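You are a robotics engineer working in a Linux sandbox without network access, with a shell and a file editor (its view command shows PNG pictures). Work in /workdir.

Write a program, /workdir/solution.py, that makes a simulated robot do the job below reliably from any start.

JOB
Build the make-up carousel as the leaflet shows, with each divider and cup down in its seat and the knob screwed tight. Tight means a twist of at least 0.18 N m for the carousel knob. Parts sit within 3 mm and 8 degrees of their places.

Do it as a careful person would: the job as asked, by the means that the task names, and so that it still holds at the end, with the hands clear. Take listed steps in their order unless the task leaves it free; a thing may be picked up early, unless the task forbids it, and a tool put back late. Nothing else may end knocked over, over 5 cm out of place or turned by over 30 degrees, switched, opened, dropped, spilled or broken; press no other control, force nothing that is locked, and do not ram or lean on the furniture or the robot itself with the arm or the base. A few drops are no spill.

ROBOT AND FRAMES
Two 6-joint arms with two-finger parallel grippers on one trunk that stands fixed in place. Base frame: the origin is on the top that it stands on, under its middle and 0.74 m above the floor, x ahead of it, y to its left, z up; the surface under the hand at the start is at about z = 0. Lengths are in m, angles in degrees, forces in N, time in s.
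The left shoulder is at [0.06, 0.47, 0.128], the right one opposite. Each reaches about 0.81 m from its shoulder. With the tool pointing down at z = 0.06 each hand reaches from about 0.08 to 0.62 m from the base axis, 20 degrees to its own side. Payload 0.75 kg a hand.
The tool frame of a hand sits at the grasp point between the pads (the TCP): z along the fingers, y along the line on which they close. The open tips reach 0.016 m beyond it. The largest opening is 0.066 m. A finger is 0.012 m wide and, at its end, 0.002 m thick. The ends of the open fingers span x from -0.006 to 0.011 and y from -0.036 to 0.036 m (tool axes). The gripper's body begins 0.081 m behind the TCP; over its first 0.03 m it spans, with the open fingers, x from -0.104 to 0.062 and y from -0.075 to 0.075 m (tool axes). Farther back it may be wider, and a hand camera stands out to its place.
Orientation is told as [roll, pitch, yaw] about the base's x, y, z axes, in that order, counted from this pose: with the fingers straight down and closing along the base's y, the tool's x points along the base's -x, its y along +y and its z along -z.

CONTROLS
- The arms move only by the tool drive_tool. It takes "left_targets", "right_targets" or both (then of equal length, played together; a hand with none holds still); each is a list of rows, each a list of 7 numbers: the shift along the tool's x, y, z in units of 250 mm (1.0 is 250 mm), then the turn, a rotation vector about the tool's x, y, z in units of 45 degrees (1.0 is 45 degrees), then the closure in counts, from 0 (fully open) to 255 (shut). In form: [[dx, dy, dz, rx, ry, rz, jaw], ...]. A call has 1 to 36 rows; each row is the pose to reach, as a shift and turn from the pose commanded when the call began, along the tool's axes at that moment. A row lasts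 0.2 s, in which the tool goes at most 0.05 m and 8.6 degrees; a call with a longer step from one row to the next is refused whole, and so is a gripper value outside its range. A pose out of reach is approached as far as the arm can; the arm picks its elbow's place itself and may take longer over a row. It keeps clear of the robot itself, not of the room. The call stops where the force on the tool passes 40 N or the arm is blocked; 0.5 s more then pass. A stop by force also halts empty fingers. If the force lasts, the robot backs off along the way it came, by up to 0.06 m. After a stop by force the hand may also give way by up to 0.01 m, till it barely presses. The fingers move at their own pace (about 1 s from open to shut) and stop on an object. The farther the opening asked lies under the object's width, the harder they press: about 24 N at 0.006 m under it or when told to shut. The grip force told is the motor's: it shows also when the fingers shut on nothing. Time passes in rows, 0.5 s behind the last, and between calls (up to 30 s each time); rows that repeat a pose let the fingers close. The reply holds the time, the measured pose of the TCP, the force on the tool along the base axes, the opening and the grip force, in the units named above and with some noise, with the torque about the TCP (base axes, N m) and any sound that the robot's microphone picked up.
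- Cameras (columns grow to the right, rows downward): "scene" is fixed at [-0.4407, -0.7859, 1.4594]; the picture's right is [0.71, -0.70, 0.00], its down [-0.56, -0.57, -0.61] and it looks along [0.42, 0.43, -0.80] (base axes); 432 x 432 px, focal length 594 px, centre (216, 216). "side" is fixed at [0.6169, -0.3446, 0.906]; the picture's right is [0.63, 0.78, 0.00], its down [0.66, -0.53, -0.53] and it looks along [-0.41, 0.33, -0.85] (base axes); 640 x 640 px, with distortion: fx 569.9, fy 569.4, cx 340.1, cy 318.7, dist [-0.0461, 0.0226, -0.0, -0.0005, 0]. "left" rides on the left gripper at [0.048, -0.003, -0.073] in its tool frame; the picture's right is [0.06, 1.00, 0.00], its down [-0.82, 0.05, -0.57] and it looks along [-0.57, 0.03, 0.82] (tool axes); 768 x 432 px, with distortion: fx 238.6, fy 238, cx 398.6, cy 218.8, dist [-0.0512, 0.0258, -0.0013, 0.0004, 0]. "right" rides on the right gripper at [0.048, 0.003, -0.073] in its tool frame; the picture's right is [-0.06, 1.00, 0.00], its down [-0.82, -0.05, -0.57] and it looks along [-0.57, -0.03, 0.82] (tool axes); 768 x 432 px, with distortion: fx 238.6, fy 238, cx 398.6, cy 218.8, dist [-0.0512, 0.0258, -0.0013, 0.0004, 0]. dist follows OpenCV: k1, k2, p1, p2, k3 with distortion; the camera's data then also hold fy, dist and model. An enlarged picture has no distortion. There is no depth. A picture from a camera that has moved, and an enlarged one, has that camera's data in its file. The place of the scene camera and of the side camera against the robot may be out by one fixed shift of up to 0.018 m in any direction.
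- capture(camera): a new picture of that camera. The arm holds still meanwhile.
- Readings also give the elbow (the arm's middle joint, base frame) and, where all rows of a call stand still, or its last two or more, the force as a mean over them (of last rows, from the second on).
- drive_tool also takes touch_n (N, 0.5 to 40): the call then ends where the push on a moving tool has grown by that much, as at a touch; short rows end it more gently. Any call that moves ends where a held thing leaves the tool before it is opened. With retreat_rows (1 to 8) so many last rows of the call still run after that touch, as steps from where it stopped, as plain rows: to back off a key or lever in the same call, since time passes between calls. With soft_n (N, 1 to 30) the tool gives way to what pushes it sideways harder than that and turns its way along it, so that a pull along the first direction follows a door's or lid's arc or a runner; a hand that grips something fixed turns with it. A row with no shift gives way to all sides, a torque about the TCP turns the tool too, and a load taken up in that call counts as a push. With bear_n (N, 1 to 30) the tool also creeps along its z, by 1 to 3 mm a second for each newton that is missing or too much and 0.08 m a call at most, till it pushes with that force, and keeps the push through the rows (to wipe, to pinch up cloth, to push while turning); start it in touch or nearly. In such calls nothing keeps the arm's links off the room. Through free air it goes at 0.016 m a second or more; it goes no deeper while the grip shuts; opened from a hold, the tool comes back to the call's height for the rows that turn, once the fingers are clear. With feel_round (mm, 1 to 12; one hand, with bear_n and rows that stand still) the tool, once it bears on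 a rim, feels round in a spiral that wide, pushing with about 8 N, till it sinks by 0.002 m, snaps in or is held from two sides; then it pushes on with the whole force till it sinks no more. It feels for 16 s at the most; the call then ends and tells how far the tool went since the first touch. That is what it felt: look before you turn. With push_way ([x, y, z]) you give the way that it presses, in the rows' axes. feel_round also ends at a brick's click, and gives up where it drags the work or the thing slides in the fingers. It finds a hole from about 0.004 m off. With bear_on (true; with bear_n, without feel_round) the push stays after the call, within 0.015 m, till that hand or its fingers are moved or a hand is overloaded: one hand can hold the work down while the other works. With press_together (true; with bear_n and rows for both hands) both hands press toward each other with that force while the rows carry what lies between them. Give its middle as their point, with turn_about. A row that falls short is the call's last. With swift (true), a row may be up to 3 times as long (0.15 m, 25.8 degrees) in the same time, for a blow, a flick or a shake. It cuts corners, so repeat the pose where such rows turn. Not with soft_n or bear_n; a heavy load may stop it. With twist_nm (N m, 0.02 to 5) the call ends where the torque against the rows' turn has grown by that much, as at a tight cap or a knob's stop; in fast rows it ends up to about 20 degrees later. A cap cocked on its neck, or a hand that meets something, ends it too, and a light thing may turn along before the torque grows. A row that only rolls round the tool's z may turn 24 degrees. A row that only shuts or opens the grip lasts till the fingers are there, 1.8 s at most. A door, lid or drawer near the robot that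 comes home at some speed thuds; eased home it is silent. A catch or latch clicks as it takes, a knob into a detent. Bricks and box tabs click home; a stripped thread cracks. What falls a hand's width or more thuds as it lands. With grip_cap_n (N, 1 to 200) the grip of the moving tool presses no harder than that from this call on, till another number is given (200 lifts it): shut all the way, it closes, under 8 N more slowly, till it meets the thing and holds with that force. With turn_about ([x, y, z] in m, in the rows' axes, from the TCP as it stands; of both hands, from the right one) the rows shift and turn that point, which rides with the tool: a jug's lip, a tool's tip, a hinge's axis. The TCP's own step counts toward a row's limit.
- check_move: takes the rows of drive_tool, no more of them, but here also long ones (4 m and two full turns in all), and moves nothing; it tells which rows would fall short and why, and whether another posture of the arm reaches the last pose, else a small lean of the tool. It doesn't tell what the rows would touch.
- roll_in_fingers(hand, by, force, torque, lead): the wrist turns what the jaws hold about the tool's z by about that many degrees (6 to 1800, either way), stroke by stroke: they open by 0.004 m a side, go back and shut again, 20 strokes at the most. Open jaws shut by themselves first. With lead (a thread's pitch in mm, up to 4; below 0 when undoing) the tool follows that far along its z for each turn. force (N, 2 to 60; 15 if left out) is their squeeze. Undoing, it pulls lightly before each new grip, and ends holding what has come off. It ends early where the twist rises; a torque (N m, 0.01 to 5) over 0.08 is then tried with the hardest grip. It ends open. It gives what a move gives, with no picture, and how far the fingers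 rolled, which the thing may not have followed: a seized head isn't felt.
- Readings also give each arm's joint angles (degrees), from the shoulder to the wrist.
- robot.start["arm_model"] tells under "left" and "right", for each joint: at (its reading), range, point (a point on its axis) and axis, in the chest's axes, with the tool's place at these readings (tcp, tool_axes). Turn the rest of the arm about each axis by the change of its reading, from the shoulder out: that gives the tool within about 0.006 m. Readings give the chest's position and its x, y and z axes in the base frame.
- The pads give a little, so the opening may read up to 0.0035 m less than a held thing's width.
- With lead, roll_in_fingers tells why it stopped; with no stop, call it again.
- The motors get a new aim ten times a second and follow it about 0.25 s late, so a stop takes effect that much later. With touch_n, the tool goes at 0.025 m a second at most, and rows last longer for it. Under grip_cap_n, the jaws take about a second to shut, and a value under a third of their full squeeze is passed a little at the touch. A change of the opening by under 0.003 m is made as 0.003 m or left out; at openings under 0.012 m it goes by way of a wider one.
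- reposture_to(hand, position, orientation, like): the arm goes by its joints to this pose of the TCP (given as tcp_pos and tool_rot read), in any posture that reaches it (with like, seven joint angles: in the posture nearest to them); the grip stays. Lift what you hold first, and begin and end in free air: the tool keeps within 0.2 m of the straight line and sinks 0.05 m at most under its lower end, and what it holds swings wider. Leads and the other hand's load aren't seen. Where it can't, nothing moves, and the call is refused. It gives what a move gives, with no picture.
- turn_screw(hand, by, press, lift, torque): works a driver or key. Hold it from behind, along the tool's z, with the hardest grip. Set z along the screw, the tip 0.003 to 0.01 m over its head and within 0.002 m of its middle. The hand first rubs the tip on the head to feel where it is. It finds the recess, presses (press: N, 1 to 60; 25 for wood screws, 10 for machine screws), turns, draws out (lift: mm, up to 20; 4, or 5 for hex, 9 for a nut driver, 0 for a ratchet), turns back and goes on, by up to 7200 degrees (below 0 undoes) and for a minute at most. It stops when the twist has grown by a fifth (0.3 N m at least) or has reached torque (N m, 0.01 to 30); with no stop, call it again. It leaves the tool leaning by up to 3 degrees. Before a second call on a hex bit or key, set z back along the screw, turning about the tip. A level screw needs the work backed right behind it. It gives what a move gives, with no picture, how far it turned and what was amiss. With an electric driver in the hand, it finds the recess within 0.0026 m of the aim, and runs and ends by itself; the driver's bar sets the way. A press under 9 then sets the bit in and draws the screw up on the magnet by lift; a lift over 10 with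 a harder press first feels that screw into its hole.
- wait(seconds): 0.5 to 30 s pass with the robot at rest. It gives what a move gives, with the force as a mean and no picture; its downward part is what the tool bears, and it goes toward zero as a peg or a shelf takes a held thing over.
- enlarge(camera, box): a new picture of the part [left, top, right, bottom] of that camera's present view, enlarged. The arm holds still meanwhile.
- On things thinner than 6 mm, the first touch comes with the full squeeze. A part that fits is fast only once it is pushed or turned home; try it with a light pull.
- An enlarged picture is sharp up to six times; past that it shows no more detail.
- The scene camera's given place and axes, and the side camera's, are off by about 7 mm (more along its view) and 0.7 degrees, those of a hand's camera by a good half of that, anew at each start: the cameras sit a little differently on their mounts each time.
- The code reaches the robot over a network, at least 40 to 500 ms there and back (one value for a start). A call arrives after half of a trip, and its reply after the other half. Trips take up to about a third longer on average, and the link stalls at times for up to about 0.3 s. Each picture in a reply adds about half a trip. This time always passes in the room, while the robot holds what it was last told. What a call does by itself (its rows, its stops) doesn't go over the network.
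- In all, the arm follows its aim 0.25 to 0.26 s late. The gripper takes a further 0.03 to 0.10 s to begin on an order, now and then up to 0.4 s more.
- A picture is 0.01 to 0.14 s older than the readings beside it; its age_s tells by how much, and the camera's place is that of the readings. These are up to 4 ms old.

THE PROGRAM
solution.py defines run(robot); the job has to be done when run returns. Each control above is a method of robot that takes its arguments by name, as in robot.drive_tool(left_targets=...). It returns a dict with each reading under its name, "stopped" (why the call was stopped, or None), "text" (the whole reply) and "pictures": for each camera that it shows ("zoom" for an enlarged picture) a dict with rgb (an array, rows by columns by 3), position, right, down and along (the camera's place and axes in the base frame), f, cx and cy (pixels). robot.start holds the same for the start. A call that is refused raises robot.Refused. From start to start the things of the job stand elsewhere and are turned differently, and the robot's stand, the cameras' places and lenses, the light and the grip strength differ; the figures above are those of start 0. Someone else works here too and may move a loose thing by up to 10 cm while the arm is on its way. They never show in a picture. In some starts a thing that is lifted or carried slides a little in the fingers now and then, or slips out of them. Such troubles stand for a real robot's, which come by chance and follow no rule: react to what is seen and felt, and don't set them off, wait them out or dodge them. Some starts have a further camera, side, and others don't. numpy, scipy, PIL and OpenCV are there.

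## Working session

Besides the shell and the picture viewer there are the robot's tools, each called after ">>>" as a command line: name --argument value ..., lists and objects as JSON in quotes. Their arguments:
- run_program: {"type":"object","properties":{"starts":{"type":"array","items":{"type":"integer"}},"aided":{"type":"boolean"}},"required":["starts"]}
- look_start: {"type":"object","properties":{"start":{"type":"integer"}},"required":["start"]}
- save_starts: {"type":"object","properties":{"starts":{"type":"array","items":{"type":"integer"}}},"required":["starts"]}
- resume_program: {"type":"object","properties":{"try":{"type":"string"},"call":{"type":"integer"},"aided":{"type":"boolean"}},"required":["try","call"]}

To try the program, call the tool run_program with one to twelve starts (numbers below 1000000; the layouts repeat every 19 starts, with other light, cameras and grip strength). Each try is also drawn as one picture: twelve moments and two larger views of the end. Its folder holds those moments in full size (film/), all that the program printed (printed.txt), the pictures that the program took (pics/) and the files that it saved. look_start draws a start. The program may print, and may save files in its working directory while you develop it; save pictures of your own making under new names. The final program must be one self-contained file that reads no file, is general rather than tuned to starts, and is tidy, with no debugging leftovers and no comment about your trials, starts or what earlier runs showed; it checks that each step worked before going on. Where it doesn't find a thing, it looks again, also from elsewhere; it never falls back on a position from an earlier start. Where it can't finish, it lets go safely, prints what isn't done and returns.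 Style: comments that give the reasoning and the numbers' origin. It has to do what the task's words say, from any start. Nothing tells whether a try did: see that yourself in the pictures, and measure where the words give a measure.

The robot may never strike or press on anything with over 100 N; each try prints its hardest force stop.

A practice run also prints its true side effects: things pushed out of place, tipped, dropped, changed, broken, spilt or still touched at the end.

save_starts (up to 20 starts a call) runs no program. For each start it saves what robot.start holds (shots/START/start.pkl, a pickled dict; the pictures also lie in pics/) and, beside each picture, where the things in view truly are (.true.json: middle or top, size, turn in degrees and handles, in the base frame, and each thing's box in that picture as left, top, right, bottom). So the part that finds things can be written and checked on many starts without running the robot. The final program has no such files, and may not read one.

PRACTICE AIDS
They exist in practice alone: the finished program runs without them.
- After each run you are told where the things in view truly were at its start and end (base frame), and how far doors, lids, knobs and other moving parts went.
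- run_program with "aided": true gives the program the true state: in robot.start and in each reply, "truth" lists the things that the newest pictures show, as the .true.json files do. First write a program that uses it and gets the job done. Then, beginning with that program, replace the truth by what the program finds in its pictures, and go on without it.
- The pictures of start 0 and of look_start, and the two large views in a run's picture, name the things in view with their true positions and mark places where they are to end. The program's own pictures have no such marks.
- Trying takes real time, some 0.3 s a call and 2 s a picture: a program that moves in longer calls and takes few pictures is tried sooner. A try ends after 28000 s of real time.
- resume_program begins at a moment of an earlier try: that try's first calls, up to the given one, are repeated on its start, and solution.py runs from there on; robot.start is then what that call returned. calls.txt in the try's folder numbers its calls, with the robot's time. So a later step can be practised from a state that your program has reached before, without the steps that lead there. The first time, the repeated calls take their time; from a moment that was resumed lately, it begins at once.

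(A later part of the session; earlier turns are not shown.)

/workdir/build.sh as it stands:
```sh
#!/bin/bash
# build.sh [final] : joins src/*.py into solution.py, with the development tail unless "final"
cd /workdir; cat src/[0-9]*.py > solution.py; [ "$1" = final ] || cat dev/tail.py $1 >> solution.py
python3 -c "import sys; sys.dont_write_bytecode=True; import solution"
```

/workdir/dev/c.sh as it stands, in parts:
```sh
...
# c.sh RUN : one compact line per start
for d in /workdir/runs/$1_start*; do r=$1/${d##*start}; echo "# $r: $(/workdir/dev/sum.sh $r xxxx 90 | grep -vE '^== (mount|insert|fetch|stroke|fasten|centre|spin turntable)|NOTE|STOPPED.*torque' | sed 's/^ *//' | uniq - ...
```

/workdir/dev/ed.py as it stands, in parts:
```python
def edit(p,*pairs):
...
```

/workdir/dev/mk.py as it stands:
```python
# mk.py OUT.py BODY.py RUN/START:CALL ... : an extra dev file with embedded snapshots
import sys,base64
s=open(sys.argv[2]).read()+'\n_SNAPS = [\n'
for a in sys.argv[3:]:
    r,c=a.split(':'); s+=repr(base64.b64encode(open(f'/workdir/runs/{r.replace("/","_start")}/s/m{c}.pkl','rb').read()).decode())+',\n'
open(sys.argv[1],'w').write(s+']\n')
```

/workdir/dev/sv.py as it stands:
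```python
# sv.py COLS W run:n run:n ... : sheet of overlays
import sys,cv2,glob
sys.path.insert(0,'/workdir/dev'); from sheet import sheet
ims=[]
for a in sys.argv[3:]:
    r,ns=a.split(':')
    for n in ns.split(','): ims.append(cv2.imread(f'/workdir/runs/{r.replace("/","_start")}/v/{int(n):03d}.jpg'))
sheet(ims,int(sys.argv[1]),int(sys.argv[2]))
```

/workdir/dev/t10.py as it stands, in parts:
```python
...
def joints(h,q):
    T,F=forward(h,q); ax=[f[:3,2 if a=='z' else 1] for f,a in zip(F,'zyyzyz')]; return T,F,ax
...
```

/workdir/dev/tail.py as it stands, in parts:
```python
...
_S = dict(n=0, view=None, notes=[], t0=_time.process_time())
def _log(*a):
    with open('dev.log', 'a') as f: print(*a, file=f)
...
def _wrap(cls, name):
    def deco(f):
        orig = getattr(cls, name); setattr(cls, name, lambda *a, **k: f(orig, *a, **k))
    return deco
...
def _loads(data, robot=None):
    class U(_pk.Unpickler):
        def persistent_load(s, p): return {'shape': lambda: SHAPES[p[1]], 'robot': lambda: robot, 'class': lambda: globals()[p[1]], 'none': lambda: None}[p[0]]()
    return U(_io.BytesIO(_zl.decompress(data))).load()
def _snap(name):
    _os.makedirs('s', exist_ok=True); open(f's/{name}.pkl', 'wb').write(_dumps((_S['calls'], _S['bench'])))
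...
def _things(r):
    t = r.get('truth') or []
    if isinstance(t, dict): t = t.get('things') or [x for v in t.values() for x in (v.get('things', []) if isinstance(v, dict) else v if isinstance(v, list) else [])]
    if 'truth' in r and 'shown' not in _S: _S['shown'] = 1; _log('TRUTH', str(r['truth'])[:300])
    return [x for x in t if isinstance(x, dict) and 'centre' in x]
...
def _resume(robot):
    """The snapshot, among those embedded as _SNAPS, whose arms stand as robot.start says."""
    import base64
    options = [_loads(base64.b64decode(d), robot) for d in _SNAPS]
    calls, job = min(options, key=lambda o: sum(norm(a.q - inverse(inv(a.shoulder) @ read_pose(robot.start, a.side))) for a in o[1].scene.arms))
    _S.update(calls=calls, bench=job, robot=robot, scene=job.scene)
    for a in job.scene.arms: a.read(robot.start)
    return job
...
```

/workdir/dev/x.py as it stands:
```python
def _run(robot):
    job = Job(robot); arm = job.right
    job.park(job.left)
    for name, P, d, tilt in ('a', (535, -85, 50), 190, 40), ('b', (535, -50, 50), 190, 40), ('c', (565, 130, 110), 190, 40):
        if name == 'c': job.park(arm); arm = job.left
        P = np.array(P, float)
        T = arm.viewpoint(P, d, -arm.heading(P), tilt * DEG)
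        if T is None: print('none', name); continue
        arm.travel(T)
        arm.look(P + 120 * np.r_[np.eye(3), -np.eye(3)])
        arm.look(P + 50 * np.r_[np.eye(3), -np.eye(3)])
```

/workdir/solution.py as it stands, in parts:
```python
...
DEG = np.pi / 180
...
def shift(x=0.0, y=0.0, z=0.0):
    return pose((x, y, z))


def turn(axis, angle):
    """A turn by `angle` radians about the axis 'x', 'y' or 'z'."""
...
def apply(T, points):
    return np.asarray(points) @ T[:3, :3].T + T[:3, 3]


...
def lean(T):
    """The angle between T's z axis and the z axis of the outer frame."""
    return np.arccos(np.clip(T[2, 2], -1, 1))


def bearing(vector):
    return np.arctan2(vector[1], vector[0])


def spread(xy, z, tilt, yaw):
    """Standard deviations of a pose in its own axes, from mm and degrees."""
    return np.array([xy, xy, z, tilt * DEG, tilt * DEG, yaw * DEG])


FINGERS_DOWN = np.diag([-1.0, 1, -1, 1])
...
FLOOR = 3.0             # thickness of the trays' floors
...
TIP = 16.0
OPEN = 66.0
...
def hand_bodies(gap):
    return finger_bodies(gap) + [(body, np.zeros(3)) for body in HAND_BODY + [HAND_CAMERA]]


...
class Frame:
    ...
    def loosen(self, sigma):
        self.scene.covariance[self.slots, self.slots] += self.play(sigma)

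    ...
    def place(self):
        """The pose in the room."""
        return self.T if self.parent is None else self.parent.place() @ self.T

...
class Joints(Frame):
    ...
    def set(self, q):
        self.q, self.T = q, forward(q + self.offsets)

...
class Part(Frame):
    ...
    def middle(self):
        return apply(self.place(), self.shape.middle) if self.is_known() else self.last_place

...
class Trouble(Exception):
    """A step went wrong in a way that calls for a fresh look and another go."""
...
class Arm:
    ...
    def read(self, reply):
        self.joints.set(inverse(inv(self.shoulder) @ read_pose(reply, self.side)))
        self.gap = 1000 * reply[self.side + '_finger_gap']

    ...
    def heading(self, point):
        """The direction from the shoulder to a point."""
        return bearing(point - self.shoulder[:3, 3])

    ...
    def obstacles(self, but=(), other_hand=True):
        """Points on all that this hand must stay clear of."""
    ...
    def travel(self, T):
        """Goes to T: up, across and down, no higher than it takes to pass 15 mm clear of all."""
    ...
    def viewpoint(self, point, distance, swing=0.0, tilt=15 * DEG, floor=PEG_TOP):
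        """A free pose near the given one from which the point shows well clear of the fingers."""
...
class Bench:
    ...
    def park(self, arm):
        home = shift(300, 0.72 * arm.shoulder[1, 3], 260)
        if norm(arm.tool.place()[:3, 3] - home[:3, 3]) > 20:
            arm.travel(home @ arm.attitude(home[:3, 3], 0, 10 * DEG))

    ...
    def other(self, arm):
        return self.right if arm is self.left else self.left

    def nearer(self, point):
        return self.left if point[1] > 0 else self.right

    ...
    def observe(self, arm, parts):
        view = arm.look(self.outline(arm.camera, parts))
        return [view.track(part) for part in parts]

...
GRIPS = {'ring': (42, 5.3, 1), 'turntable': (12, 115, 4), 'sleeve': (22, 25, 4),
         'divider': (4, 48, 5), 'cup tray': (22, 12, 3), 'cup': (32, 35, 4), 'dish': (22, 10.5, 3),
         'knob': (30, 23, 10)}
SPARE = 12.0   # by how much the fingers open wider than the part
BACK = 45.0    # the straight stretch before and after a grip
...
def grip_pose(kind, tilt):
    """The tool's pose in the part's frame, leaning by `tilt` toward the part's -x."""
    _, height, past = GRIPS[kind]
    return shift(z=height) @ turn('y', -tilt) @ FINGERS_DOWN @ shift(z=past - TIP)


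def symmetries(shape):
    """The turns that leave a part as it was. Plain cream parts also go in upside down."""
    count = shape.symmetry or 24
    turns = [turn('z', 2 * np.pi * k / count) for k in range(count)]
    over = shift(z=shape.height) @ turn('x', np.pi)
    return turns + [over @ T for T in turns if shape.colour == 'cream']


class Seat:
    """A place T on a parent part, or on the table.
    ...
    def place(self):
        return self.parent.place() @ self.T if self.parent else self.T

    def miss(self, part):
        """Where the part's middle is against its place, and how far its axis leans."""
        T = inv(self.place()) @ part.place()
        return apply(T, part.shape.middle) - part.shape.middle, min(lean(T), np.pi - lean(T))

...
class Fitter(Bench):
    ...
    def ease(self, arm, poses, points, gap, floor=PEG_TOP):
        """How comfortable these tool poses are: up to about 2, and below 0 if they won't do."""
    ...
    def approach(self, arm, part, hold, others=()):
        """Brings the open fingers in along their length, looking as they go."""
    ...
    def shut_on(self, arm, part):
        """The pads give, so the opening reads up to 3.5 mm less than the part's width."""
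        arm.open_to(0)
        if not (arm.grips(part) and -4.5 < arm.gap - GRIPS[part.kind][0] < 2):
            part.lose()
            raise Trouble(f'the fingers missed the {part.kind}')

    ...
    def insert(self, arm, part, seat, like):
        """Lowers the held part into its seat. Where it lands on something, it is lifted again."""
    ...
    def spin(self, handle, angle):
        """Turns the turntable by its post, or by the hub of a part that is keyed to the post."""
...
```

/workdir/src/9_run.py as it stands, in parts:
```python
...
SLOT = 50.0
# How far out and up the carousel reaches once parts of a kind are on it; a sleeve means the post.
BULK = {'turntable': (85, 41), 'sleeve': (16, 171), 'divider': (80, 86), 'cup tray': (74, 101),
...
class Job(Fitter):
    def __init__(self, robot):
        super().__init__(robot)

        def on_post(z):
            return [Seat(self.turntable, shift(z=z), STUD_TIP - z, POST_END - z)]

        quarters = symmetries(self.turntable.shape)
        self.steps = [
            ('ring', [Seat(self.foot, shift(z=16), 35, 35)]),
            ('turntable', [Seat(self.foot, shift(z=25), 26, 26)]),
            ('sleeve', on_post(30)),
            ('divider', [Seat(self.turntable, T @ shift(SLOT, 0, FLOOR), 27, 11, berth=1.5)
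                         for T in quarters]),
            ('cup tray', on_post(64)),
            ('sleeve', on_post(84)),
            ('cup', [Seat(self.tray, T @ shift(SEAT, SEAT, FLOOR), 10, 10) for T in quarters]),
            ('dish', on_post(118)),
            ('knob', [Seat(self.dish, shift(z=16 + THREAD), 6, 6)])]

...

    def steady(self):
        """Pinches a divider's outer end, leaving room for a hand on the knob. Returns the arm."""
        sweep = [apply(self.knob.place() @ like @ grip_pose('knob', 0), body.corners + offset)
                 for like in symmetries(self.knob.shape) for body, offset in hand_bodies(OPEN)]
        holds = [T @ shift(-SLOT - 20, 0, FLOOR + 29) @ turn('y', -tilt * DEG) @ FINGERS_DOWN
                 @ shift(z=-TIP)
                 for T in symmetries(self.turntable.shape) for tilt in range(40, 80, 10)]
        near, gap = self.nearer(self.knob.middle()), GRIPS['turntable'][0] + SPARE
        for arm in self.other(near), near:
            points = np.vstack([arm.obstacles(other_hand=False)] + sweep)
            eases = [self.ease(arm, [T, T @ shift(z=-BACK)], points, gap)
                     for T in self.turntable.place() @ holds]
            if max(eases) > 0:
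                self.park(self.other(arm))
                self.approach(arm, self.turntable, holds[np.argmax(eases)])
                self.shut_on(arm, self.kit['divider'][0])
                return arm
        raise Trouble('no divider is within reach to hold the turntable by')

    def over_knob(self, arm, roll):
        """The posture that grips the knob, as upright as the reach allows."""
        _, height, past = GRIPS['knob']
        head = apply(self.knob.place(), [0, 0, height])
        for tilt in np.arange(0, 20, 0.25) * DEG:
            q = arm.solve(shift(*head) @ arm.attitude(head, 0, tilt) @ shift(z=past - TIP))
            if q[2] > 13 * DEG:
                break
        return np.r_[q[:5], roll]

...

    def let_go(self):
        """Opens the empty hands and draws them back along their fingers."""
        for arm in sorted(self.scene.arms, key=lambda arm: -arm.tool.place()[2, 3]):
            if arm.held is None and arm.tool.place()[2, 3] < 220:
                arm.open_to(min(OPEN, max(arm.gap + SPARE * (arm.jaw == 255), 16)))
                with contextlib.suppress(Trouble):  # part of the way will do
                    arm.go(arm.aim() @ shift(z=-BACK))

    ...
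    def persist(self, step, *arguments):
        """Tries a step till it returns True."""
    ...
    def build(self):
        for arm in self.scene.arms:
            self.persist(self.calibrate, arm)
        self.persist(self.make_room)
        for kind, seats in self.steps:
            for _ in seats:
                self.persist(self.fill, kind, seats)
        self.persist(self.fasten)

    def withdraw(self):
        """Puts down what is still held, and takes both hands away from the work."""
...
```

```bash
cd /workdir && cat > /tmp/e.py <<'E'
import sys; sys.path.insert(0,'/workdir/dev'); from ed import edit
edit('src/9_run.py',
(("    def steady(self):","    def over_knob"),'''    def pinch(self, arms, slots, avoid=()):
        """Shuts the first of the arms that can on the outer end of a divider in these slots."""
        holds = [slot.T @ turn('z', np.pi) @ shift(-20, 0, 29) @ turn('y', -tilt * DEG)
                 @ FINGERS_DOWN @ shift(z=-TIP) for slot in slots for tilt in range(40, 80, 10)]
        for arm in arms:
            points = np.vstack([arm.obstacles(other_hand=False), *avoid])
            eases = [self.ease(arm, [T, T @ shift(z=-BACK)], points, GRIPS['turntable'][0] + SPARE)
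                     for T in self.turntable.place() @ holds]
            if max(eases) > 0:
                self.park(self.other(arm))
                self.approach(arm, self.turntable, holds[np.argmax(eases)])
                self.shut_on(arm, slots[0].part)
                return arm
        return None

    def steady(self):
        """Pinches a divider, leaving room for a hand on the knob. Returns the arm."""
        sweep = [apply(self.knob.place() @ like @ grip_pose('knob', 0), body.corners + offset)
                 for like in symmetries(self.knob.shape) for body, offset in hand_bodies(OPEN)]
        near = self.nearer(self.knob.middle())
        arm = self.pinch([self.other(near), near], self.slots, sweep)
        if arm is None:
            raise Trouble('no divider is within reach to hold the turntable by')
        return arm

'''),
('''        self.steps = [
''','''        self.slots = [Seat(self.turntable, T @ shift(SLOT, 0, FLOOR), 27, 11, berth=1.5)
                      for T in quarters]
        self.steps = [
'''),
('''            ('divider', [Seat(self.turntable, T @ shift(SLOT, 0, FLOOR), 27, 11, berth=1.5)
                         for T in quarters]),
''','''            ('divider', self.slots),
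'''),
('''    def let_go(self):''','''    def leaning(self):
        """Looks under the cup tray from all round. Returns the slots whose dividers lean."""
        self.turntable.loosen(spread(0.5, 0.1, 0.2, 2))
        for slot in self.slots:
            slot.part.loosen(TIPPED)
        for arm in self.scene.arms:
            self.park(self.other(arm))
            for swing in 45, 0, -45:
                T = arm.viewpoint(apply(self.turntable.place(), [0, 0, 30]), 250, swing * DEG,
                                  tilt=55 * DEG)
                if T is not None:
                    arm.travel(T)
                    self.observe(arm, [self.turntable, *self.kit['divider']])
        return [slot for slot in self.slots if slot.miss(slot.part)[1] > 4 * DEG]

    def let_go(self):'''),
('''# How far out and up the carousel''','''TIPPED = np.array([1, 0.3, 0.1, 4 * DEG, 0.2 * DEG, 0.3 * DEG])  # a divider's play in its slot
# How far out and up the carousel'''))
E
python3 /tmp/e.py && ./build.sh && cat > dev/pinch_map.py <<'E'
import sys; sys.path.insert(0,'/workdir'); sys.dont_write_bytecode=True
import solution as S, numpy as np
from solution import *
calls,job=S._loads(open('/workdir/runs/047_start100/s/m1431.pkl','rb').read())
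self=job; job.slots=job.steps[3][1]
for arm in job.scene.arms: arm.joints.offsets*=0; arm.base.T=arm.shoulder.copy(); arm.joints.set(arm.q)
T0=job.turntable.T.copy(); slot=job.slots[0]
A=range(-180,180,15)
for xy in (335,76),(380,-30),(307,-32),(226,46),(258,36),(230,-30),(380,60),(280,120):
    job.foot.T[:2,3]=xy
    for arm in job.scene.arms:
        row=[]
        for a in A:
            job.turntable.T=T0; now=bearing(slot.place()[:,0])
            job.turntable.T=T0@turn('z',a*DEG-now)
            holds = [slot.T @ turn('z', np.pi) @ shift(-20, 0, 29) @ turn('y', -tilt * DEG) @ FINGERS_DOWN @ shift(z=-TIP) for tilt in range(40, 80, 10)]
            points = arm.obstacles(other_hand=False)
            row.append(max(self.ease(arm,[T,T@shift(z=-BACK)],points,24) for T in self.turntable.place()@holds))
        print(f'{xy[0]:3d},{xy[1]:4d}',arm.side[0],'%4d'%((arm.heading(job.foot.middle())/DEG)%360-180),' '.join('%4.1f'%x if x>0 else '   .' for x in row))
print(' '*15,' '.join('%4d'%x for x in A))
E
python3 dev/pinch_map.py
```

```text
335,  76 l  124  1.5  1.4  1.5  0.7    .    .    .    .    .    .    .    .    .    .  1.0  1.4  1.5  1.4  1.4  1.2    .  0.3  1.3  1.4
335,  76 r -116  1.4  1.4  1.4  1.3  0.5  0.7  1.4  1.5  1.5    .    .    .    .    .    .    .    .    .    .    .    .    .    .    .
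380, -30 l  122  1.5  1.4    .    .    .    .    .    .    .    .    .    .    .    .    .    .  1.4  1.5  1.4  1.0    .  0.4  1.4  1.4
380, -30 r -126  1.5  1.4  1.3    .    .  1.3  1.4  1.5  1.4  1.0    .    .    .    .    .    .    .    .    .    .    .    .  0.9  1.5
307, -32 l  116    .  1.0    .    .    .    .    .    .    .    .    .    .    .    .    .  1.5  1.5  1.4  1.3  0.3    .  1.0  1.4  1.0
307, -32 r -119    .  1.4  1.4  0.8    .  0.6  1.4  1.4  1.5  1.5  1.0    .    .    .    .    .    .    .    .    .    .    .  1.3  1.0
226,  46 l  111    .    .    .    .    .    .    .    .    .    .    .    .    .  1.4  1.5  1.5  1.4  1.4  1.3    .    .  1.3  1.4    .
226,  46 r -107    .    .    .  1.0  0.4    .  1.0  1.4  1.5  1.5  1.5    .    .    .    .    .    .    .    .    .    .    .    .    .
258,  36 l  114    .    .    .    .    .    .    .    .    .    .    .    .    .  0.9  1.5  1.5  1.5  1.4  1.3  0.3    .  1.2  1.4    .
258,  36 r -111    .    .    .  1.3    .    .  1.3  1.4  1.5  1.5  1.4    .    .    .    .    .    .    .    .    .    .    .    .    .
230, -30 l  108    .    .    .    .    .    .    .    .    .    .    .    .    .    .  1.5  1.5  1.4  1.4  1.0    .  0.4  1.3    .    .
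230, -30 r -111    .    .  1.4  1.3  0.3    .  1.3  1.4  1.5  1.5  1.5  1.3    .    .    .    .    .    .    .    .    .    .    .    .
380,  60 l  127  1.5  1.5  1.5    .    .    .    .    .    .    .    .    .    .    .    .  0.9  1.4  1.5  1.4  1.3    .    .  1.3  1.4
380,  60 r -121  1.5  1.5  1.4  0.8  0.5  1.1  1.4  1.5  1.4    .    .    .    .    .    .    .    .    .    .    .    .    .    .    .
280, 120 l  122  1.5    .    .  1.4  0.5    .    .    .    .    .    .    .  0.2  1.0  1.4  1.5  1.5  1.4  1.4  1.2    .  0.9  1.3  1.4
280, 120 r -110    .    .    .  1.4  0.7  0.6  1.4  1.4  1.5  1.3    .    .    .    .    .    .    .    .    .    .    .    .    .    .
                -180 -165 -150 -135 -120 -105  -90  -75  -60  -45  -30  -15    0   15   30   45   60   75   90  105  120  135  150  165
```

```bash
cd /workdir && cat > /tmp/e.py <<'E'
import sys; sys.path.insert(0,'/workdir/dev'); from ed import edit
edit('src/9_run.py',
('''    def let_go(self):''','''    def true_up(self):
        """Stands one more leaning divider upright by pinching it. True if there is none."""
        slots = self.leaning()
        if slots and not self.pinch(self.scene.arms, slots):
            # One that points straight to the left or right is always within reach.
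            self.spin(self.knob, np.pi / 2 - bearing(slots[0].place()[:, 0]) % np.pi)
        self.let_go()
        return not slots

    def let_go(self):'''),
('''        self.persist(self.fasten)
''','''        self.persist(self.fasten)
        self.persist(self.true_up)
'''))
E
python3 /tmp/e.py; cat >> dev/tail.py <<'E'
@_wrap(Job, 'leaning')
def _(o, self):
    _S['ins'] = None; _snap(f"m{_S['calls']}"); _log('== leaning call', _S['calls']); r = o(self)
    t = [x for x in _things(_S['last']) if 'divider' in x['name']]
    for s in self.slots:
        d = s.part; near = [x for x in t if norm(1000 * np.array(x['centre']) - d.middle()) < 20]
        _log('== LEAN', f'az {bearing(s.place()[:, 0]) / DEG:.0f}', s.miss(d)[0], f'{s.miss(d)[1] / DEG:.1f}', 'sd %.1f' % (np.sqrt(self.scene.covariance[d.slots, d.slots][3, 3]) / DEG), 'true', [x['tilt'] for x in near])
    return r
@_wrap(Job, 'pinch')
def _(o, self, *a):
    _log('== pinch call', _S['calls']); r = o(self, *a); _log('== pinched', r and r.side, _S['calls']); return r
E
cat > dev/x_true.py <<'E'
def _run(robot):
    job = _resume(robot); job.slots = job.steps[3][1]
    job.persist(job.true_up); job.withdraw()
E
python3 dev/mk.py dev/x.py dev/x_true.py 047/100:1431 047/101:1557 047/102:1441 047/104:1522 047/98:1435 044/89:1367 044/83:1496 047/95:1343 && ./build.sh dev/x.py && ls -la solution.py
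```

```text
-rw-r--r-- 1 agent agent 3411434 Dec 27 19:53 solution.py
```

>>> resume_program --try "047_start98" --call 1435 --aided true

```text
start 98: the program ran to its end; ended at 3114 s after 164 calls; force stops 0; side effects: none; picture: runs/049_start98/film.png
truly, at the start (base frame, m): carousel foot middle [0.257, 0.038, 0.026], turned -93.0 degrees; glide ring middle [0.218, 0.16, 0.011], turned -63.0 degrees; turntable tray middle [0.358, 0.288, 0.079], turned 3.0 degrees; carousel divider middle [0.192, 0.375, 0.035], turned 0.0 degrees; carousel divider middle [0.192, 0.325, 0.035], turned 0.0 degrees; carousel divider middle [0.192, 0.275, 0.035], turned 0.0 degrees; carousel divider middle [0.192, 0.225, 0.035], turned 0.0 degrees; carousel sleeve middle [0.228, -0.314, 0.023], turned 120.0 degrees; cup tray middle [0.349, -0.249, 0.016], turned -88.0 degrees; brush cup middle [0.136, -0.1, 0.029], turned 0.0 degrees; brush cup middle [0.185, -0.169, 0.029], turned 40.0 degrees; brush cup middle [0.245, -0.243, 0.029], turned -1.0 degrees; brush cup middle [0.151, -0.356, 0.026], turned -60.0 degrees; carousel sleeve middle [0.24, -0.171, 0.023], turned -88.0 degrees; ring dish middle [0.347, -0.099, 0.014], turned 30.0 degrees; carousel knob middle [0.374, 0.036, 0.016], turned -128.0 degrees
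truly, at the end (base frame, m): carousel foot middle [0.259, 0.041, 0.026], turned -93.0 degrees; glide ring middle [0.259, 0.041, 0.021], turned -60.0 degrees; turntable tray middle [0.259, 0.041, 0.098], turned 90.0 degrees; carousel divider middle [0.208, 0.041, 0.057], turned -179.0 degrees; carousel divider middle [0.259, 0.091, 0.057], turned 90.0 degrees; carousel divider middle [0.259, -0.007, 0.057], turned 90.0 degrees; carousel divider middle [0.307, 0.042, 0.057], turned -180.0 degrees; carousel sleeve middle [0.259, 0.042, 0.126], turned -90.0 degrees; cup tray middle [0.259, 0.041, 0.099], turned 1.0 degrees; brush cup middle [0.295, 0.007, 0.115], turned 89.0 degrees; brush cup middle [0.294, 0.077, 0.115], turned 162.0 degrees; brush cup middle [0.224, 0.076, 0.115], turned 104.0 degrees; brush cup middle [0.225, 0.005, 0.115], turned -105.0 degrees; carousel sleeve middle [0.259, 0.041, 0.072], turned 90.0 degrees; ring dish middle [0.259, 0.042, 0.151], turned -89.0 degrees; carousel knob middle [0.259, 0.041, 0.174], turned -141.0 degrees
```

```bash
cd /workdir; grep -v "move\|jaw" runs/049_start98/dev.log | cut -c1-170 | head -150
```

```text
== leaning call 1435
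TRUTH [{'name': 'carousel foot', 'centre': [0.259, 0.041, 0.026], 'size': [0.136, 0.136, 0.051], 'yaw': -93.0, 'tilt': 0, 'foot_top_z': [0.0, 0.051]}, {'name': 'glide rin
-- view 1 left f=401 call 1440 cpu 1
   match turntable 0.73 n=297 d [ 0.53 -0.43  0.34  0.   -0.43  0.23] sd [0.87 0.83 0.62 0.4  0.4  2.03]
   match turntable 0.73 n=297 d [ 0.09  0.03 -0.02  0.02 -0.06  1.04] sd [1.33 1.3  1.18 1.08 1.08 2.27]
   match divider 0.61 n=40 d [ 0.41 -0.07  0.46  4.85 -0.07  0.17] sd [1.26 0.64 0.71 4.02 0.93 0.52]
   match divider 0.75 n=39 d [ 1.49 -4.85 -0.29  4.58 -0.37  6.6 ] sd [5.16 5.04 5.05 6.42 5.09 5.03]
   match divider 0.80 n=41 d [ 0.11 -0.93 -1.27  1.34  0.07  2.25] sd [5.16 5.04 5.05 6.42 5.09 5.03]
   match divider 0.72 n=44 d [ 1.69 -0.44  0.02 -0.08 -0.38  0.21] sd [1.32 0.61 0.72 4.02 0.96 0.53]
-- view 2 left f=397 call 1443 cpu 2
   match turntable 0.72 n=293 d [ 0.65  0.06 -0.17 -0.   -0.16 -0.27] sd [0.65 0.65 0.56 0.34 0.34 0.37]
   match turntable 0.71 n=294 d [-0.03  0.97  0.07  0.   -0.06 -1.01] sd [1.19 1.19 1.14 1.06 1.06 1.07]
   match divider 0.75 n=43 d [-0.26 -0.93  0.29 -0.78  0.44 -0.26] sd [0.72 0.56 0.62 0.72 0.65 0.42]
-- view 3 left f=408 call 1446 cpu 3
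   match turntable 0.66 n=299 d [ 0.84  0.14 -0.1  -0.1  -0.21 -0.13] sd [0.63 0.64 0.58 0.33 0.33 0.34]
   match turntable 0.67 n=299 d [ 0.97  0.07 -0.2  -0.17 -0.34 -0.22] sd [5.04 5.04 5.03 5.01 5.01 5.01]
   match turntable 0.67 n=299 d [ 0.02 -0.01 -0.01 -0.   -0.01 -0.02] sd [5.04 5.04 5.03 5.01 5.01 5.01]
   match turntable 0.67 n=297 d [ 0.12 -0.04 -0.95 -0.06 -0.09 -1.02] sd [1.18 1.19 1.16 1.05 1.05 1.06]
   match divider 0.75 n=44 d [-0.3  -0.02 -0.07 -4.78 -0.54  0.12] sd [1.25 0.6  0.69 4.02 0.89 0.5 ]
   match divider 0.79 n=43 d [-0.33 -0.06 -0.23 -0.02  0.23 -0.17] sd [0.67 0.51 0.58 0.45 0.6  0.38]
-- view 4 right f=424 call 1451 cpu 5
   match turntable 0.62 n=337 d [-0.09 -0.26 -0.02  0.03  0.08 -0.1 ] sd [0.58 0.6  0.54 0.32 0.33 0.33]
   match turntable 0.63 n=337 d [-0.1  -0.27 -0.02  0.03  0.09 -0.11] sd [5.03 5.04 5.03 5.01 5.01 5.01]
   match turntable 0.62 n=338 d [-0.01 -0.    0.01 -0.   -0.    0.  ] sd [5.03 5.04 5.03 5.01 5.01 5.01]
   match turntable 0.58 n=352 d [ 0.1  -0.01  0.13  0.06 -0.13 -0.11] sd [1.16 1.17 1.14 1.05 1.05 1.05]
   match divider 0.70 n=46 d [-0.07 -0.14 -0.01  2.58 -0.06 -0.13] sd [1.25 0.57 0.66 4.02 0.83 0.5 ]
   match divider 0.68 n=31 d [-0.26  0.08  0.12 -0.92  0.08 -0.13] sd [0.53 0.61 0.63 1.67 0.51 0.49]
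   match divider 0.70 n=30 d [-1.4   2.76 -0.02 -0.34  1.05  2.28] sd [5.03 5.04 5.04 5.27 5.03 5.02]
   match divider 0.74 n=29 d [-0.32  1.83  0.01 -0.01 -0.07  2.02] sd [5.03 5.04 5.04 5.27 5.03 5.02]
   match divider 0.73 n=31 d [ 0.14  0.24  0.04 -0.17 -0.14  0.09] sd [0.56 0.61 0.64 0.93 0.57 0.45]
-- view 5 right f=408 call 1454 cpu 6
   match turntable 0.68 n=287 d [ 0.11  0.1   0.13 -0.13 -0.12 -0.01] sd [0.59 0.58 0.54 0.32 0.32 0.32]
   match turntable 0.68 n=287 d [ 0.04 -0.03  0.01 -0.03 -0.03 -0.97] sd [1.16 1.16 1.14 1.05 1.05 1.05]
   match divider 0.63 n=34 d [ 1.    0.12  0.11  0.12 -0.17 -0.03] sd [1.15 0.5  0.64 0.47 0.78 0.38]
   match divider 0.63 n=34 d [ 1.47 -0.35 -0.79  0.76 -0.05  0.07] sd [5.13 5.02 5.04 5.02 5.06 5.01]
   match divider 0.66 n=33 d [ 0.44 -0.55 -0.86  0.38  0.18  0.25] sd [5.13 5.02 5.04 5.02 5.06 5.01]
   match divider 0.77 n=34 d [-0.6   0.4  -0.02  0.27  0.19 -0.06] sd [0.5  0.57 0.6  1.14 0.48 0.47]
-- view 6 right f=432 call 1457 cpu 7
   match turntable 0.65 n=323 d [-0.28  0.89 -0.52  0.15  0.07  0.22] sd [0.59 0.59 0.56 0.32 0.32 0.32]
   match turntable 0.66 n=324 d [-0.32  1.01 -0.54  0.23  0.08  0.25] sd [5.04 5.03 5.03 5.01 5.01 5.01]
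   match turntable 0.66 n=324 d [-0.    0.    0.02 -0.01 -0.   -0.  ] sd [5.04 5.03 5.03 5.01 5.01 5.01]
   match turntable 0.60 n=307 d [-0.92 -0.28 -0.67 -0.16 -0.01 -0.66] sd [1.16 1.16 1.15 1.05 1.05 1.05]
   match divider 0.64 n=40 d [-0.09  0.11  0.01 -0.04  0.06  0.09] sd [0.57 0.51 0.58 0.45 0.55 0.38]
   match divider 0.67 n=40 d [-0.   -2.05 -1.07 -0.6   0.49  3.57] sd [5.03 5.03 5.03 5.02 5.03 5.01]
   match divider 0.69 n=39 d [ 0.09 -1.43 -0.31 -1.05 -0.03  1.31] sd [5.03 5.03 5.03 5.02 5.03 5.01]
   match divider 0.79 n=45 d [-0.11  0.32 -0.03  0.27  0.03 -0.09] sd [0.5  0.53 0.54 0.67 0.42 0.45]
== LEAN az 110 [ 0.93 -0.01  0.16] 0.3 sd 0.3 true [0]
== LEAN az -160 [-2.    2.39 -0.45] 5.9 sd 0.4 true [6]
== LEAN az -70 [-1.74 -0.11 -0.24] 0.3 sd 0.3 true [0]
== LEAN az 20 [-0.35  2.1  -0.52] 4.8 sd 0.8 true [6]
== pinch call 1457
-- view 7 left f=395 call 1463 cpu 8
   match turntable 0.66 n=382 d [ 0.41 -0.37 -0.06 -0.05  0.01 -0.27] sd [0.58 0.55 0.54 0.32 0.32 0.32]
   match turntable 0.66 n=383 d [ 0.42 -0.38 -0.02 -0.01  0.02 -0.3 ] sd [5.03 5.03 5.03 5.01 5.01 5.01]
   match turntable 0.66 n=383 d [ 0.   -0.03 -0.03 -0.03 -0.01 -0.  ] sd [5.03 5.03 5.03 5.01 5.01 5.01]
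   match turntable 0.66 n=383 d [ 0.02 -0.03  0.03  0.01  0.   -1.04] sd [1.16 1.14 1.14 1.05 1.05 1.05]
-- view 8 left f=360 call 1467 cpu 9
   match turntable 0.66 n=380 d [ 0.12 -0.13  0.34  0.11  0.02 -0.15] sd [0.47 0.5  0.47 0.31 0.31 0.31]
   match turntable 0.66 n=381 d [ 0.13 -0.13  0.38  0.14  0.02 -0.16] sd [5.02 5.02 5.02 5.01 5.01 5.01]
   match turntable 0.66 n=380 d [-0.    0.   -0.03 -0.02  0.   -0.  ] sd [5.02 5.02 5.02 5.01 5.01 5.01]
   match turntable 0.65 n=382 d [ 0.01  0.    0.04  0.03 -0.   -0.99] sd [1.11 1.12 1.1  1.05 1.05 1.05]
-- view 9 left f=331 call 1476 cpu 11
   match turntable 0.63 n=356 d [ 0.32 -0.33 -0.11 -0.08  0.   -0.01] sd [0.46 0.48 0.46 0.31 0.31 0.31]
   match turntable 0.63 n=351 d [ 0.32 -0.32 -0.06 -0.03  0.02  0.27] sd [5.02 5.02 5.02 5.01 5.01 5.01]
   match turntable 0.63 n=354 d [-0.   -0.06 -0.05 -0.06 -0.02 -0.33] sd [5.02 5.02 5.02 5.01 5.01 5.01]
   match turntable 0.63 n=354 d [ 0.   -0.04  0.   -0.01 -0.01  0.91] sd [1.1  1.11 1.1  1.05 1.05 1.05]
== pinched left 1478
== leaning call 1480
-- view 10 left f=401 call 1484 cpu 13
   match turntable 0.73 n=315 d [-0.13  0.1   0.06  0.03 -0.04  0.19] sd [0.75 0.77 0.56 0.38 0.38 2.03]
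   match turntable 0.73 n=315 d [-0.03  0.05 -0.92 -0.    0.    0.99] sd [1.25 1.26 1.15 1.07 1.07 2.26]
   match divider 0.66 n=39 d [-0.34 -0.01  0.09  0.74 -0.08  0.15] sd [1.11 0.64 0.53 4.03 0.47 0.51]
   match divider 0.75 n=38 d [ 0.26 -3.82 -0.87  1.99  0.51  6.33] sd [5.12 5.04 5.03 6.42 5.02 5.03]
   match divider 0.78 n=39 d [ 0.17 -1.57 -0.38 -0.28 -0.08  2.32] sd [5.12 5.04 5.03 6.42 5.02 5.03]
   match divider 0.73 n=45 d [ 0.3  -0.05  0.07  0.08 -0.02  0.16] sd [1.14 0.59 0.53 4.02 0.52 0.5 ]
-- view 11 left f=398 call 1487 cpu 15
   match turntable 0.71 n=301 d [ 0.43 -0.03 -0.03 -0.02 -0.01 -0.16] sd [0.63 0.64 0.53 0.33 0.34 0.36]
   match turntable 0.71 n=301 d [ 0.04  0.01  0.04  0.02 -0.   -1.03] sd [1.18 1.19 1.13 1.05 1.05 1.06]
   match divider 0.76 n=40 d [ 0.05 -0.24  0.02 -0.05  0.02 -0.28] sd [0.67 0.54 0.53 0.63 0.48 0.41]
-- view 12 left f=410 call 1490 cpu 15
   match turntable 0.68 n=299 d [ 0.26  0.17  0.   -0.05 -0.1  -0.17] sd [0.61 0.61 0.55 0.33 0.33 0.34]
   match turntable 0.65 n=284 d [-0.07 -0.15  0.09  0.21  0.58 -0.61] sd [1.17 1.17 1.14 1.05 1.05 1.05]
   match divider 0.72 n=42 d [-0.09  0.02  0.04  2.55 -0.05 -0.05] sd [1.13 0.65 0.63 4.1  0.55 0.54]
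   match divider 0.79 n=43 d [-0.09  0.07 -0.11  0.    0.01 -0.12] sd [0.63 0.5  0.51 0.44 0.47 0.38]
-- view 13 right f=428 call 1495 cpu 16
   match turntable 0.63 n=371 d [-0.4  -0.23 -0.02  0.02  0.11 -0.11] sd [0.58 0.61 0.55 0.32 0.33 0.33]
   match turntable 0.63 n=371 d [-0.48 -0.24  0.03  0.01  0.12 -0.12] sd [5.03 5.04 5.03 5.01 5.01 5.01]
   match turntable 0.64 n=371 d [-0.02 -0.   -0.01  0.01  0.01 -0.  ] sd [5.03 5.04 5.03 5.01 5.01 5.01]
   match turntable 0.59 n=350 d [ 0.13  0.02 -0.41 -0.03 -0.4  -0.96] sd [1.16 1.17 1.14 1.05 1.05 1.05]
   match divider 0.71 n=46 d [-0.27 -0.17 -0.08 -0.19 -0.07 -0.  ] sd [1.14 0.57 0.55 4.02 0.5  0.49]
   match divider 0.70 n=32 d [ 0.14  0.1   0.02 -0.81  0.12 -0.06] sd [0.52 0.61 0.53 1.54 0.42 0.48]
   match divider 0.74 n=31 d [ 0.02  0.19  0.05 -0.18  0.04  0.09] sd [0.54 0.65 0.61 1.06 0.5  0.49]
-- view 14 right f=410 call 1498 cpu 18
   match turntable 0.68 n=306 d [ 0.01 -0.07  0.25 -0.03 -0.02  0.04] sd [0.58 0.57 0.53 0.32 0.32 0.32]
   match turntable 0.68 n=306 d [ 0.02 -0.11  0.33 -0.11 -0.05  0.03] sd [5.03 5.03 5.03 5.01 5.01 5.01]
   match turntable 0.68 n=306 d [-0.01  0.03 -0.05  0.06  0.01  0.02] sd [5.03 5.03 5.03 5.01 5.01 5.01]
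   match turntable 0.68 n=306 d [ 0.01 -0.01  0.04 -0.03 -0.02 -0.97] sd [1.16 1.15 1.13 1.05 1.05 1.05]
   match divider 0.77 n=35 d [ 0.5   0.02  0.18  0.15 -0.03 -0.  ] sd [1.04 0.5  0.55 0.47 0.5  0.38]
   match divider 0.77 n=35 d [-0.01  0.11  0.02  0.08  0.07  0.01] sd [0.49 0.57 0.53 1.12 0.42 0.46]
-- view 15 right f=433 call 1501 cpu 19
   match turntable 0.67 n=322 d [-0.17  0.4  -0.29  0.09  0.11  0.18] sd [0.59 0.57 0.55 0.32 0.32 0.32]
   match turntable 0.67 n=322 d [-0.2   0.48 -0.29  0.14  0.11  0.22] sd [5.03 5.03 5.03 5.01 5.01 5.01]
   match turntable 0.67 n=322 d [-0.02 -0.    0.08 -0.06  0.01  0.02] sd [5.03 5.03 5.03 5.01 5.01 5.01]
   match turntable 0.67 n=322 d [-0.84 -0.26 -0.94  0.04  0.01  1.02] sd [1.16 1.15 1.14 1.05 1.05 1.05]
   match divider 0.69 n=40 d [-0.04  0.04  0.01 -0.02 -0.06  0.05] sd [0.54 0.51 0.52 0.44 0.44 0.37]
   match divider 0.79 n=45 d [ 0.01  0.12 -0.02  0.25  0.04  0.04] sd [0.49 0.52 0.5  0.67 0.39 0.44]
== LEAN az 110 [ 0.96 -0.14  0.15] 0.2 sd 0.3 true [0]
== LEAN az -160 [-1.7   2.38 -0.38] 6.0 sd 0.4 true [6]
== LEAN az -70 [-1.9  -0.11 -0.19] 0.2 sd 0.3 true [0]
== LEAN az 20 [-0.46  0.91 -0.41] 2.4 sd 1.0 true [3]
== pinch call 1501
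== pinched None 1501
== spin knob 70 call 1501
-- view 16 left f=1104 call 1506 cpu 21
   match knob 0.82 n=98 d [-0.3  -0.01 -0.01 -0.05 -0.12  0.  ] sd [0.63 0.59 0.7  0.47 0.46 0.39]
-- view 17 left f=984 call 1510 cpu 21
   match knob 0.83 n=96 d [ 0.05  0.29  0.01 -0.06 -0.03  0.  ] sd [0.5  0.46 0.62 0.41 0.4  0.39]
-- view 18 left f=850 call 1519 cpu 21
   match knob 0.85 n=98 d [ 0.21 -0.12 -0.35 -0.04  0.04  0.  ] sd [0.49 0.44 0.57 0.38 0.38 0.39]
-- view 19 left f=688 call 1529 cpu 22
   match cup tray 0.74 n=511 d [-0.52 -0.17 -0.02 -0.05 -0.22 -0.61] sd [3.81 3.81 0.57 0.64 0.64 3.02]
   match cup tray 0.74 n=511 d [ 0.01  0.   -0.   -0.01 -0.03  1.  ] sd [3.94 3.94 1.15 1.19 1.19 3.18]
== leaning call 1529
-- view 20 left f=402 call 1532 cpu 22
   match turntable 0.73 n=286 d [ 0.54  0.06  0.    0.14 -0.18  0.99] sd [0.96 0.97 0.58 0.43 0.43 2.04]
   match turntable 0.74 n=287 d [ 0.04  0.01 -0.89 -0.   -0.01 -1.01] sd [1.39 1.39 1.16 1.09 1.09 2.27]
   match divider 0.66 n=42 d [-0.08 -0.08  0.01  2.55  0.04  0.16] sd [1.14 0.72 0.63 4.13 0.52 0.59]
   match divider 0.56 n=42 d [ 0.15 -1.34  1.36  1.23  0.81 -2.52] sd [5.13 5.05 5.04 6.48 5.03 5.03]
   match divider 0.55 n=43 d [-1.8  -3.43 -1.34 -0.33  0.4  -1.88] sd [5.13 5.05 5.04 6.48 5.03 5.03]
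   match divider 0.79 n=43 d [-0.18  0.06 -0.16 -0.16  0.04 -0.39] sd [1.14 0.61 0.52 4.02 0.48 0.5 ]
-- view 21 left f=394 call 1535 cpu 24
   match turntable 0.72 n=261 d [-0.31 -0.31 -0.01  0.02  0.19  0.15] sd [0.68 0.65 0.55 0.34 0.34 0.37]
   match turntable 0.73 n=261 d [-0.03  0.03  0.    0.03  0.03  1.01] sd [1.21 1.19 1.14 1.06 1.06 1.07]
   match divider 0.63 n=36 d [ 0.03 -0.09 -0.06 -0.39  0.08 -0.07] sd [0.59 0.66 0.61 1.11 0.49 0.51]
   match divider 0.66 n=34 d [-3.13 -2.36 -2.51 -0.98  0.21 -1.19] sd [5.03 5.04 5.04 5.12 5.02 5.03]
   match divider 0.71 n=31 d [-3.41 -2.02 -2.55  0.2   0.7  -0.61] sd [5.03 5.04 5.04 5.12 5.02 5.03]
   match divider 0.63 n=35 d [ 0.28 -0.15 -0.13  0.28  0.2  -0.07] sd [0.57 0.58 0.52 0.73 0.44 0.43]
   match divider 0.59 n=35 d [0.1  0.52 0.09 1.35 0.48 0.28] sd [5.03 5.03 5.03 5.05 5.02 5.02]
   match divider 0.57 n=35 d [ 0.12  0.24  0.03  0.75 -0.14  0.68] sd [5.03 5.03 5.03 5.05 5.02 5.02]
-- view 22 left f=417 call 1538 cpu 25
   match turntable 0.68 n=329 d [ 0.16 -0.47 -0.03 -0.13 -0.08  0.04] sd [0.63 0.61 0.56 0.33 0.33 0.34]
   match turntable 0.68 n=329 d [-0.85  0.19 -0.92 -0.03  0.    0.99] sd [1.18 1.17 1.14 1.05 1.05 1.06]
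   match divider 0.71 n=38 d [-0.07 -0.13  0.18 -0.09  0.16 -0.06] sd [1.12 0.61 0.52 4.02 0.46 0.49]
   match divider 0.77 n=44 d [ 0.25  0.44  0.03 -0.09  0.04  0.06] sd [0.58 0.57 0.57 0.66 0.47 0.44]
-- view 23 right f=438 call 1543 cpu 26
   match turntable 0.68 n=321 d [-0.01 -0.12 -0.03  0.18  0.01 -0.17] sd [0.61 0.59 0.56 0.33 0.33 0.33]
   match turntable 0.68 n=321 d [-0.03 -0.07 -0.1   0.26 -0.01 -0.07] sd [5.04 5.03 5.03 5.01 5.01 5.01]
   match turntable 0.68 n=321 d [-0.01  0.01  0.02 -0.01  0.01  0.01] sd [5.04 5.03 5.03 5.01 5.01 5.01]
   match turntable 0.62 n=315 d [-0.81 -0.38 -0.72 -0.23  0.03 -0.57] sd [1.17 1.16 1.15 1.05 1.05 1.05]
   match divider 0.68 n=40 d [-0.07 -0.01  0.09  0.38  0.18  0.06] sd [0.52 0.6  0.52 1.62 0.42 0.48]
```

```bash
cd /workdir && grep "^==\|!!\|SURPR\|Trace" runs/049_start98/dev.log | cut -c1-170; grep -A12 "== pinch call 1457" runs/049_start98/dev.log | head -0; awk '/== pinch call 1457/,/== leaning call 1480/' runs/049_start98/dev.log | grep -v match | cut -c1-150; python3 dev/sv.py 3 640 049/98:1,2,3,4,5,6,9,21,22
```

```text
== leaning call 1435
== LEAN az 110 [ 0.93 -0.01  0.16] 0.3 sd 0.3 true [0]
== LEAN az -160 [-2.    2.39 -0.45] 5.9 sd 0.4 true [6]
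== LEAN az -70 [-1.74 -0.11 -0.24] 0.3 sd 0.3 true [0]
== LEAN az 20 [-0.35  2.1  -0.52] 4.8 sd 0.8 true [6]
== pinch call 1457
== pinched left 1478
== leaning call 1480
== LEAN az 110 [ 0.96 -0.14  0.15] 0.2 sd 0.3 true [0]
== LEAN az -160 [-1.7   2.38 -0.38] 6.0 sd 0.4 true [6]
== LEAN az -70 [-1.9  -0.11 -0.19] 0.2 sd 0.3 true [0]
== LEAN az 20 [-0.46  0.91 -0.41] 2.4 sd 1.0 true [3]
== pinch call 1501
== pinched None 1501
== spin knob 70 call 1501
== leaning call 1529
== LEAN az -180 [ 1.06 -0.16  0.08] 0.0 sd 0.4 true [0]
== LEAN az -90 [-1.81  2.59 -0.26] 6.2 sd 0.3 true [6]
== LEAN az 0 [-1.85 -0.09 -0.15] 0.4 sd 1.1 true [0]
== LEAN az 90 [-0.31 -0.07 -0.23] 0.3 sd 0.3 true [0]
== pinch call 1549
== pinched right 1571
== leaning call 1573
== LEAN az -180 [ 0.77  0.3  -0.25] 1.0 sd 0.4 true [0]
== LEAN az -90 [-1.75 -0.08 -0.09] 0.4 sd 0.3 true [0]
== LEAN az 0 [-1.85 -0.16 -0.13] 0.5 sd 1.1 true [0]
== LEAN az 90 [-0.23 -0.09 -0.22] 0.3 sd 0.3 true [0]
== pinch call 1457
   move 1459 right n=49 at [ 300.6 -339.4  257.6] err [ 0.65 -1.04 -2.43] F [1.1, 1.6, -3.6] gap 15.8 
   jaw 1460 left 24.0 -> 24.4 grip 0.1
   move 1462 left n=57 at [369.4  75.8  90.8] err [-0.23 -2.06 -4.78] F [-10.7, 8.0, -0.8] gap 24.4 
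-- view 7 left f=395 call 1463 cpu 8
   move 1464 left n=1 at [363.5  75.1  83.5] err [-0.54 -0.78 -7.19] F [13.2, -8.5, -1.8] gap 24.4 
   move 1465 left n=1 at [358.3  73.6  81.8] err [-0.32 -0.36 -3.96] F [11.0, -8.1, -1.7] gap 24.4 
   move 1466 left n=1 at [352.6  71.2  79.2] err [-0.49 -0.76 -1.68] F [10.7, -9.7, -2.0] gap 24.4 
-- view 8 left f=360 call 1467 cpu 9
   move 1468 left n=1 at [352.3  71.2  77.7] err [ 1.25 -0.02 -1.33] F [11.9, -8.7, -2.2] gap 24.4 
   move 1469 left n=1 at [349.3  70.8  77. ] err [ 0.21  0.26 -0.27] F [11.4, -8.7, -2.0] gap 24.4 
   move 1470 left n=1 at [347.5  69.9  74.8] err [ 0.42  0.02 -0.63] F [13.0, -8.4, -2.9] gap 24.4 
   move 1471 left n=1 at [345.5  68.7  74. ] err [ 0.38 -0.43  0.31] F [11.0, -9.7, -3.1] gap 24.4 
   move 1472 left n=1 at [342.8  68.6  71.8] err [-0.38  0.17 -0.21] F [11.5, -8.1, -2.3] gap 24.4 
   move 1473 left n=1 at [341.7  68.2  70.5] err [0.48 0.51 0.24] F [11.8, -8.0, -2.2] gap 24.4 
   move 1474 left n=1 at [339.9  67.   69. ] err [ 0.65 -0.03  0.5 ] F [10.9, -9.1, -2.4] gap 24.4 
   move 1475 left n=1 at [336.8  66.8  66.5] err [-0.4   0.46 -0.23] F [10.8, -8.2, -2.5] gap 24.4 
-- view 9 left f=331 call 1476 cpu 11
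   move 1477 left n=1 at [336.6  66.7  66.5] err [-0.65  0.31 -0.25] F [6.9, -6.0, -2.5] gap 24.4 
   jaw 1478 left 0.0 -> 2.7 grip 32.9
== pinched left 1478
   jaw 1479 left 16.0 -> 15.8 grip 0.2
   move 1480 left n=4 at [369.   77.8 100.1] err [-0.68 -0.08  4.46] F [-10.9, 7.7, -0.7] gap 15.8 
== leaning call 1480
```

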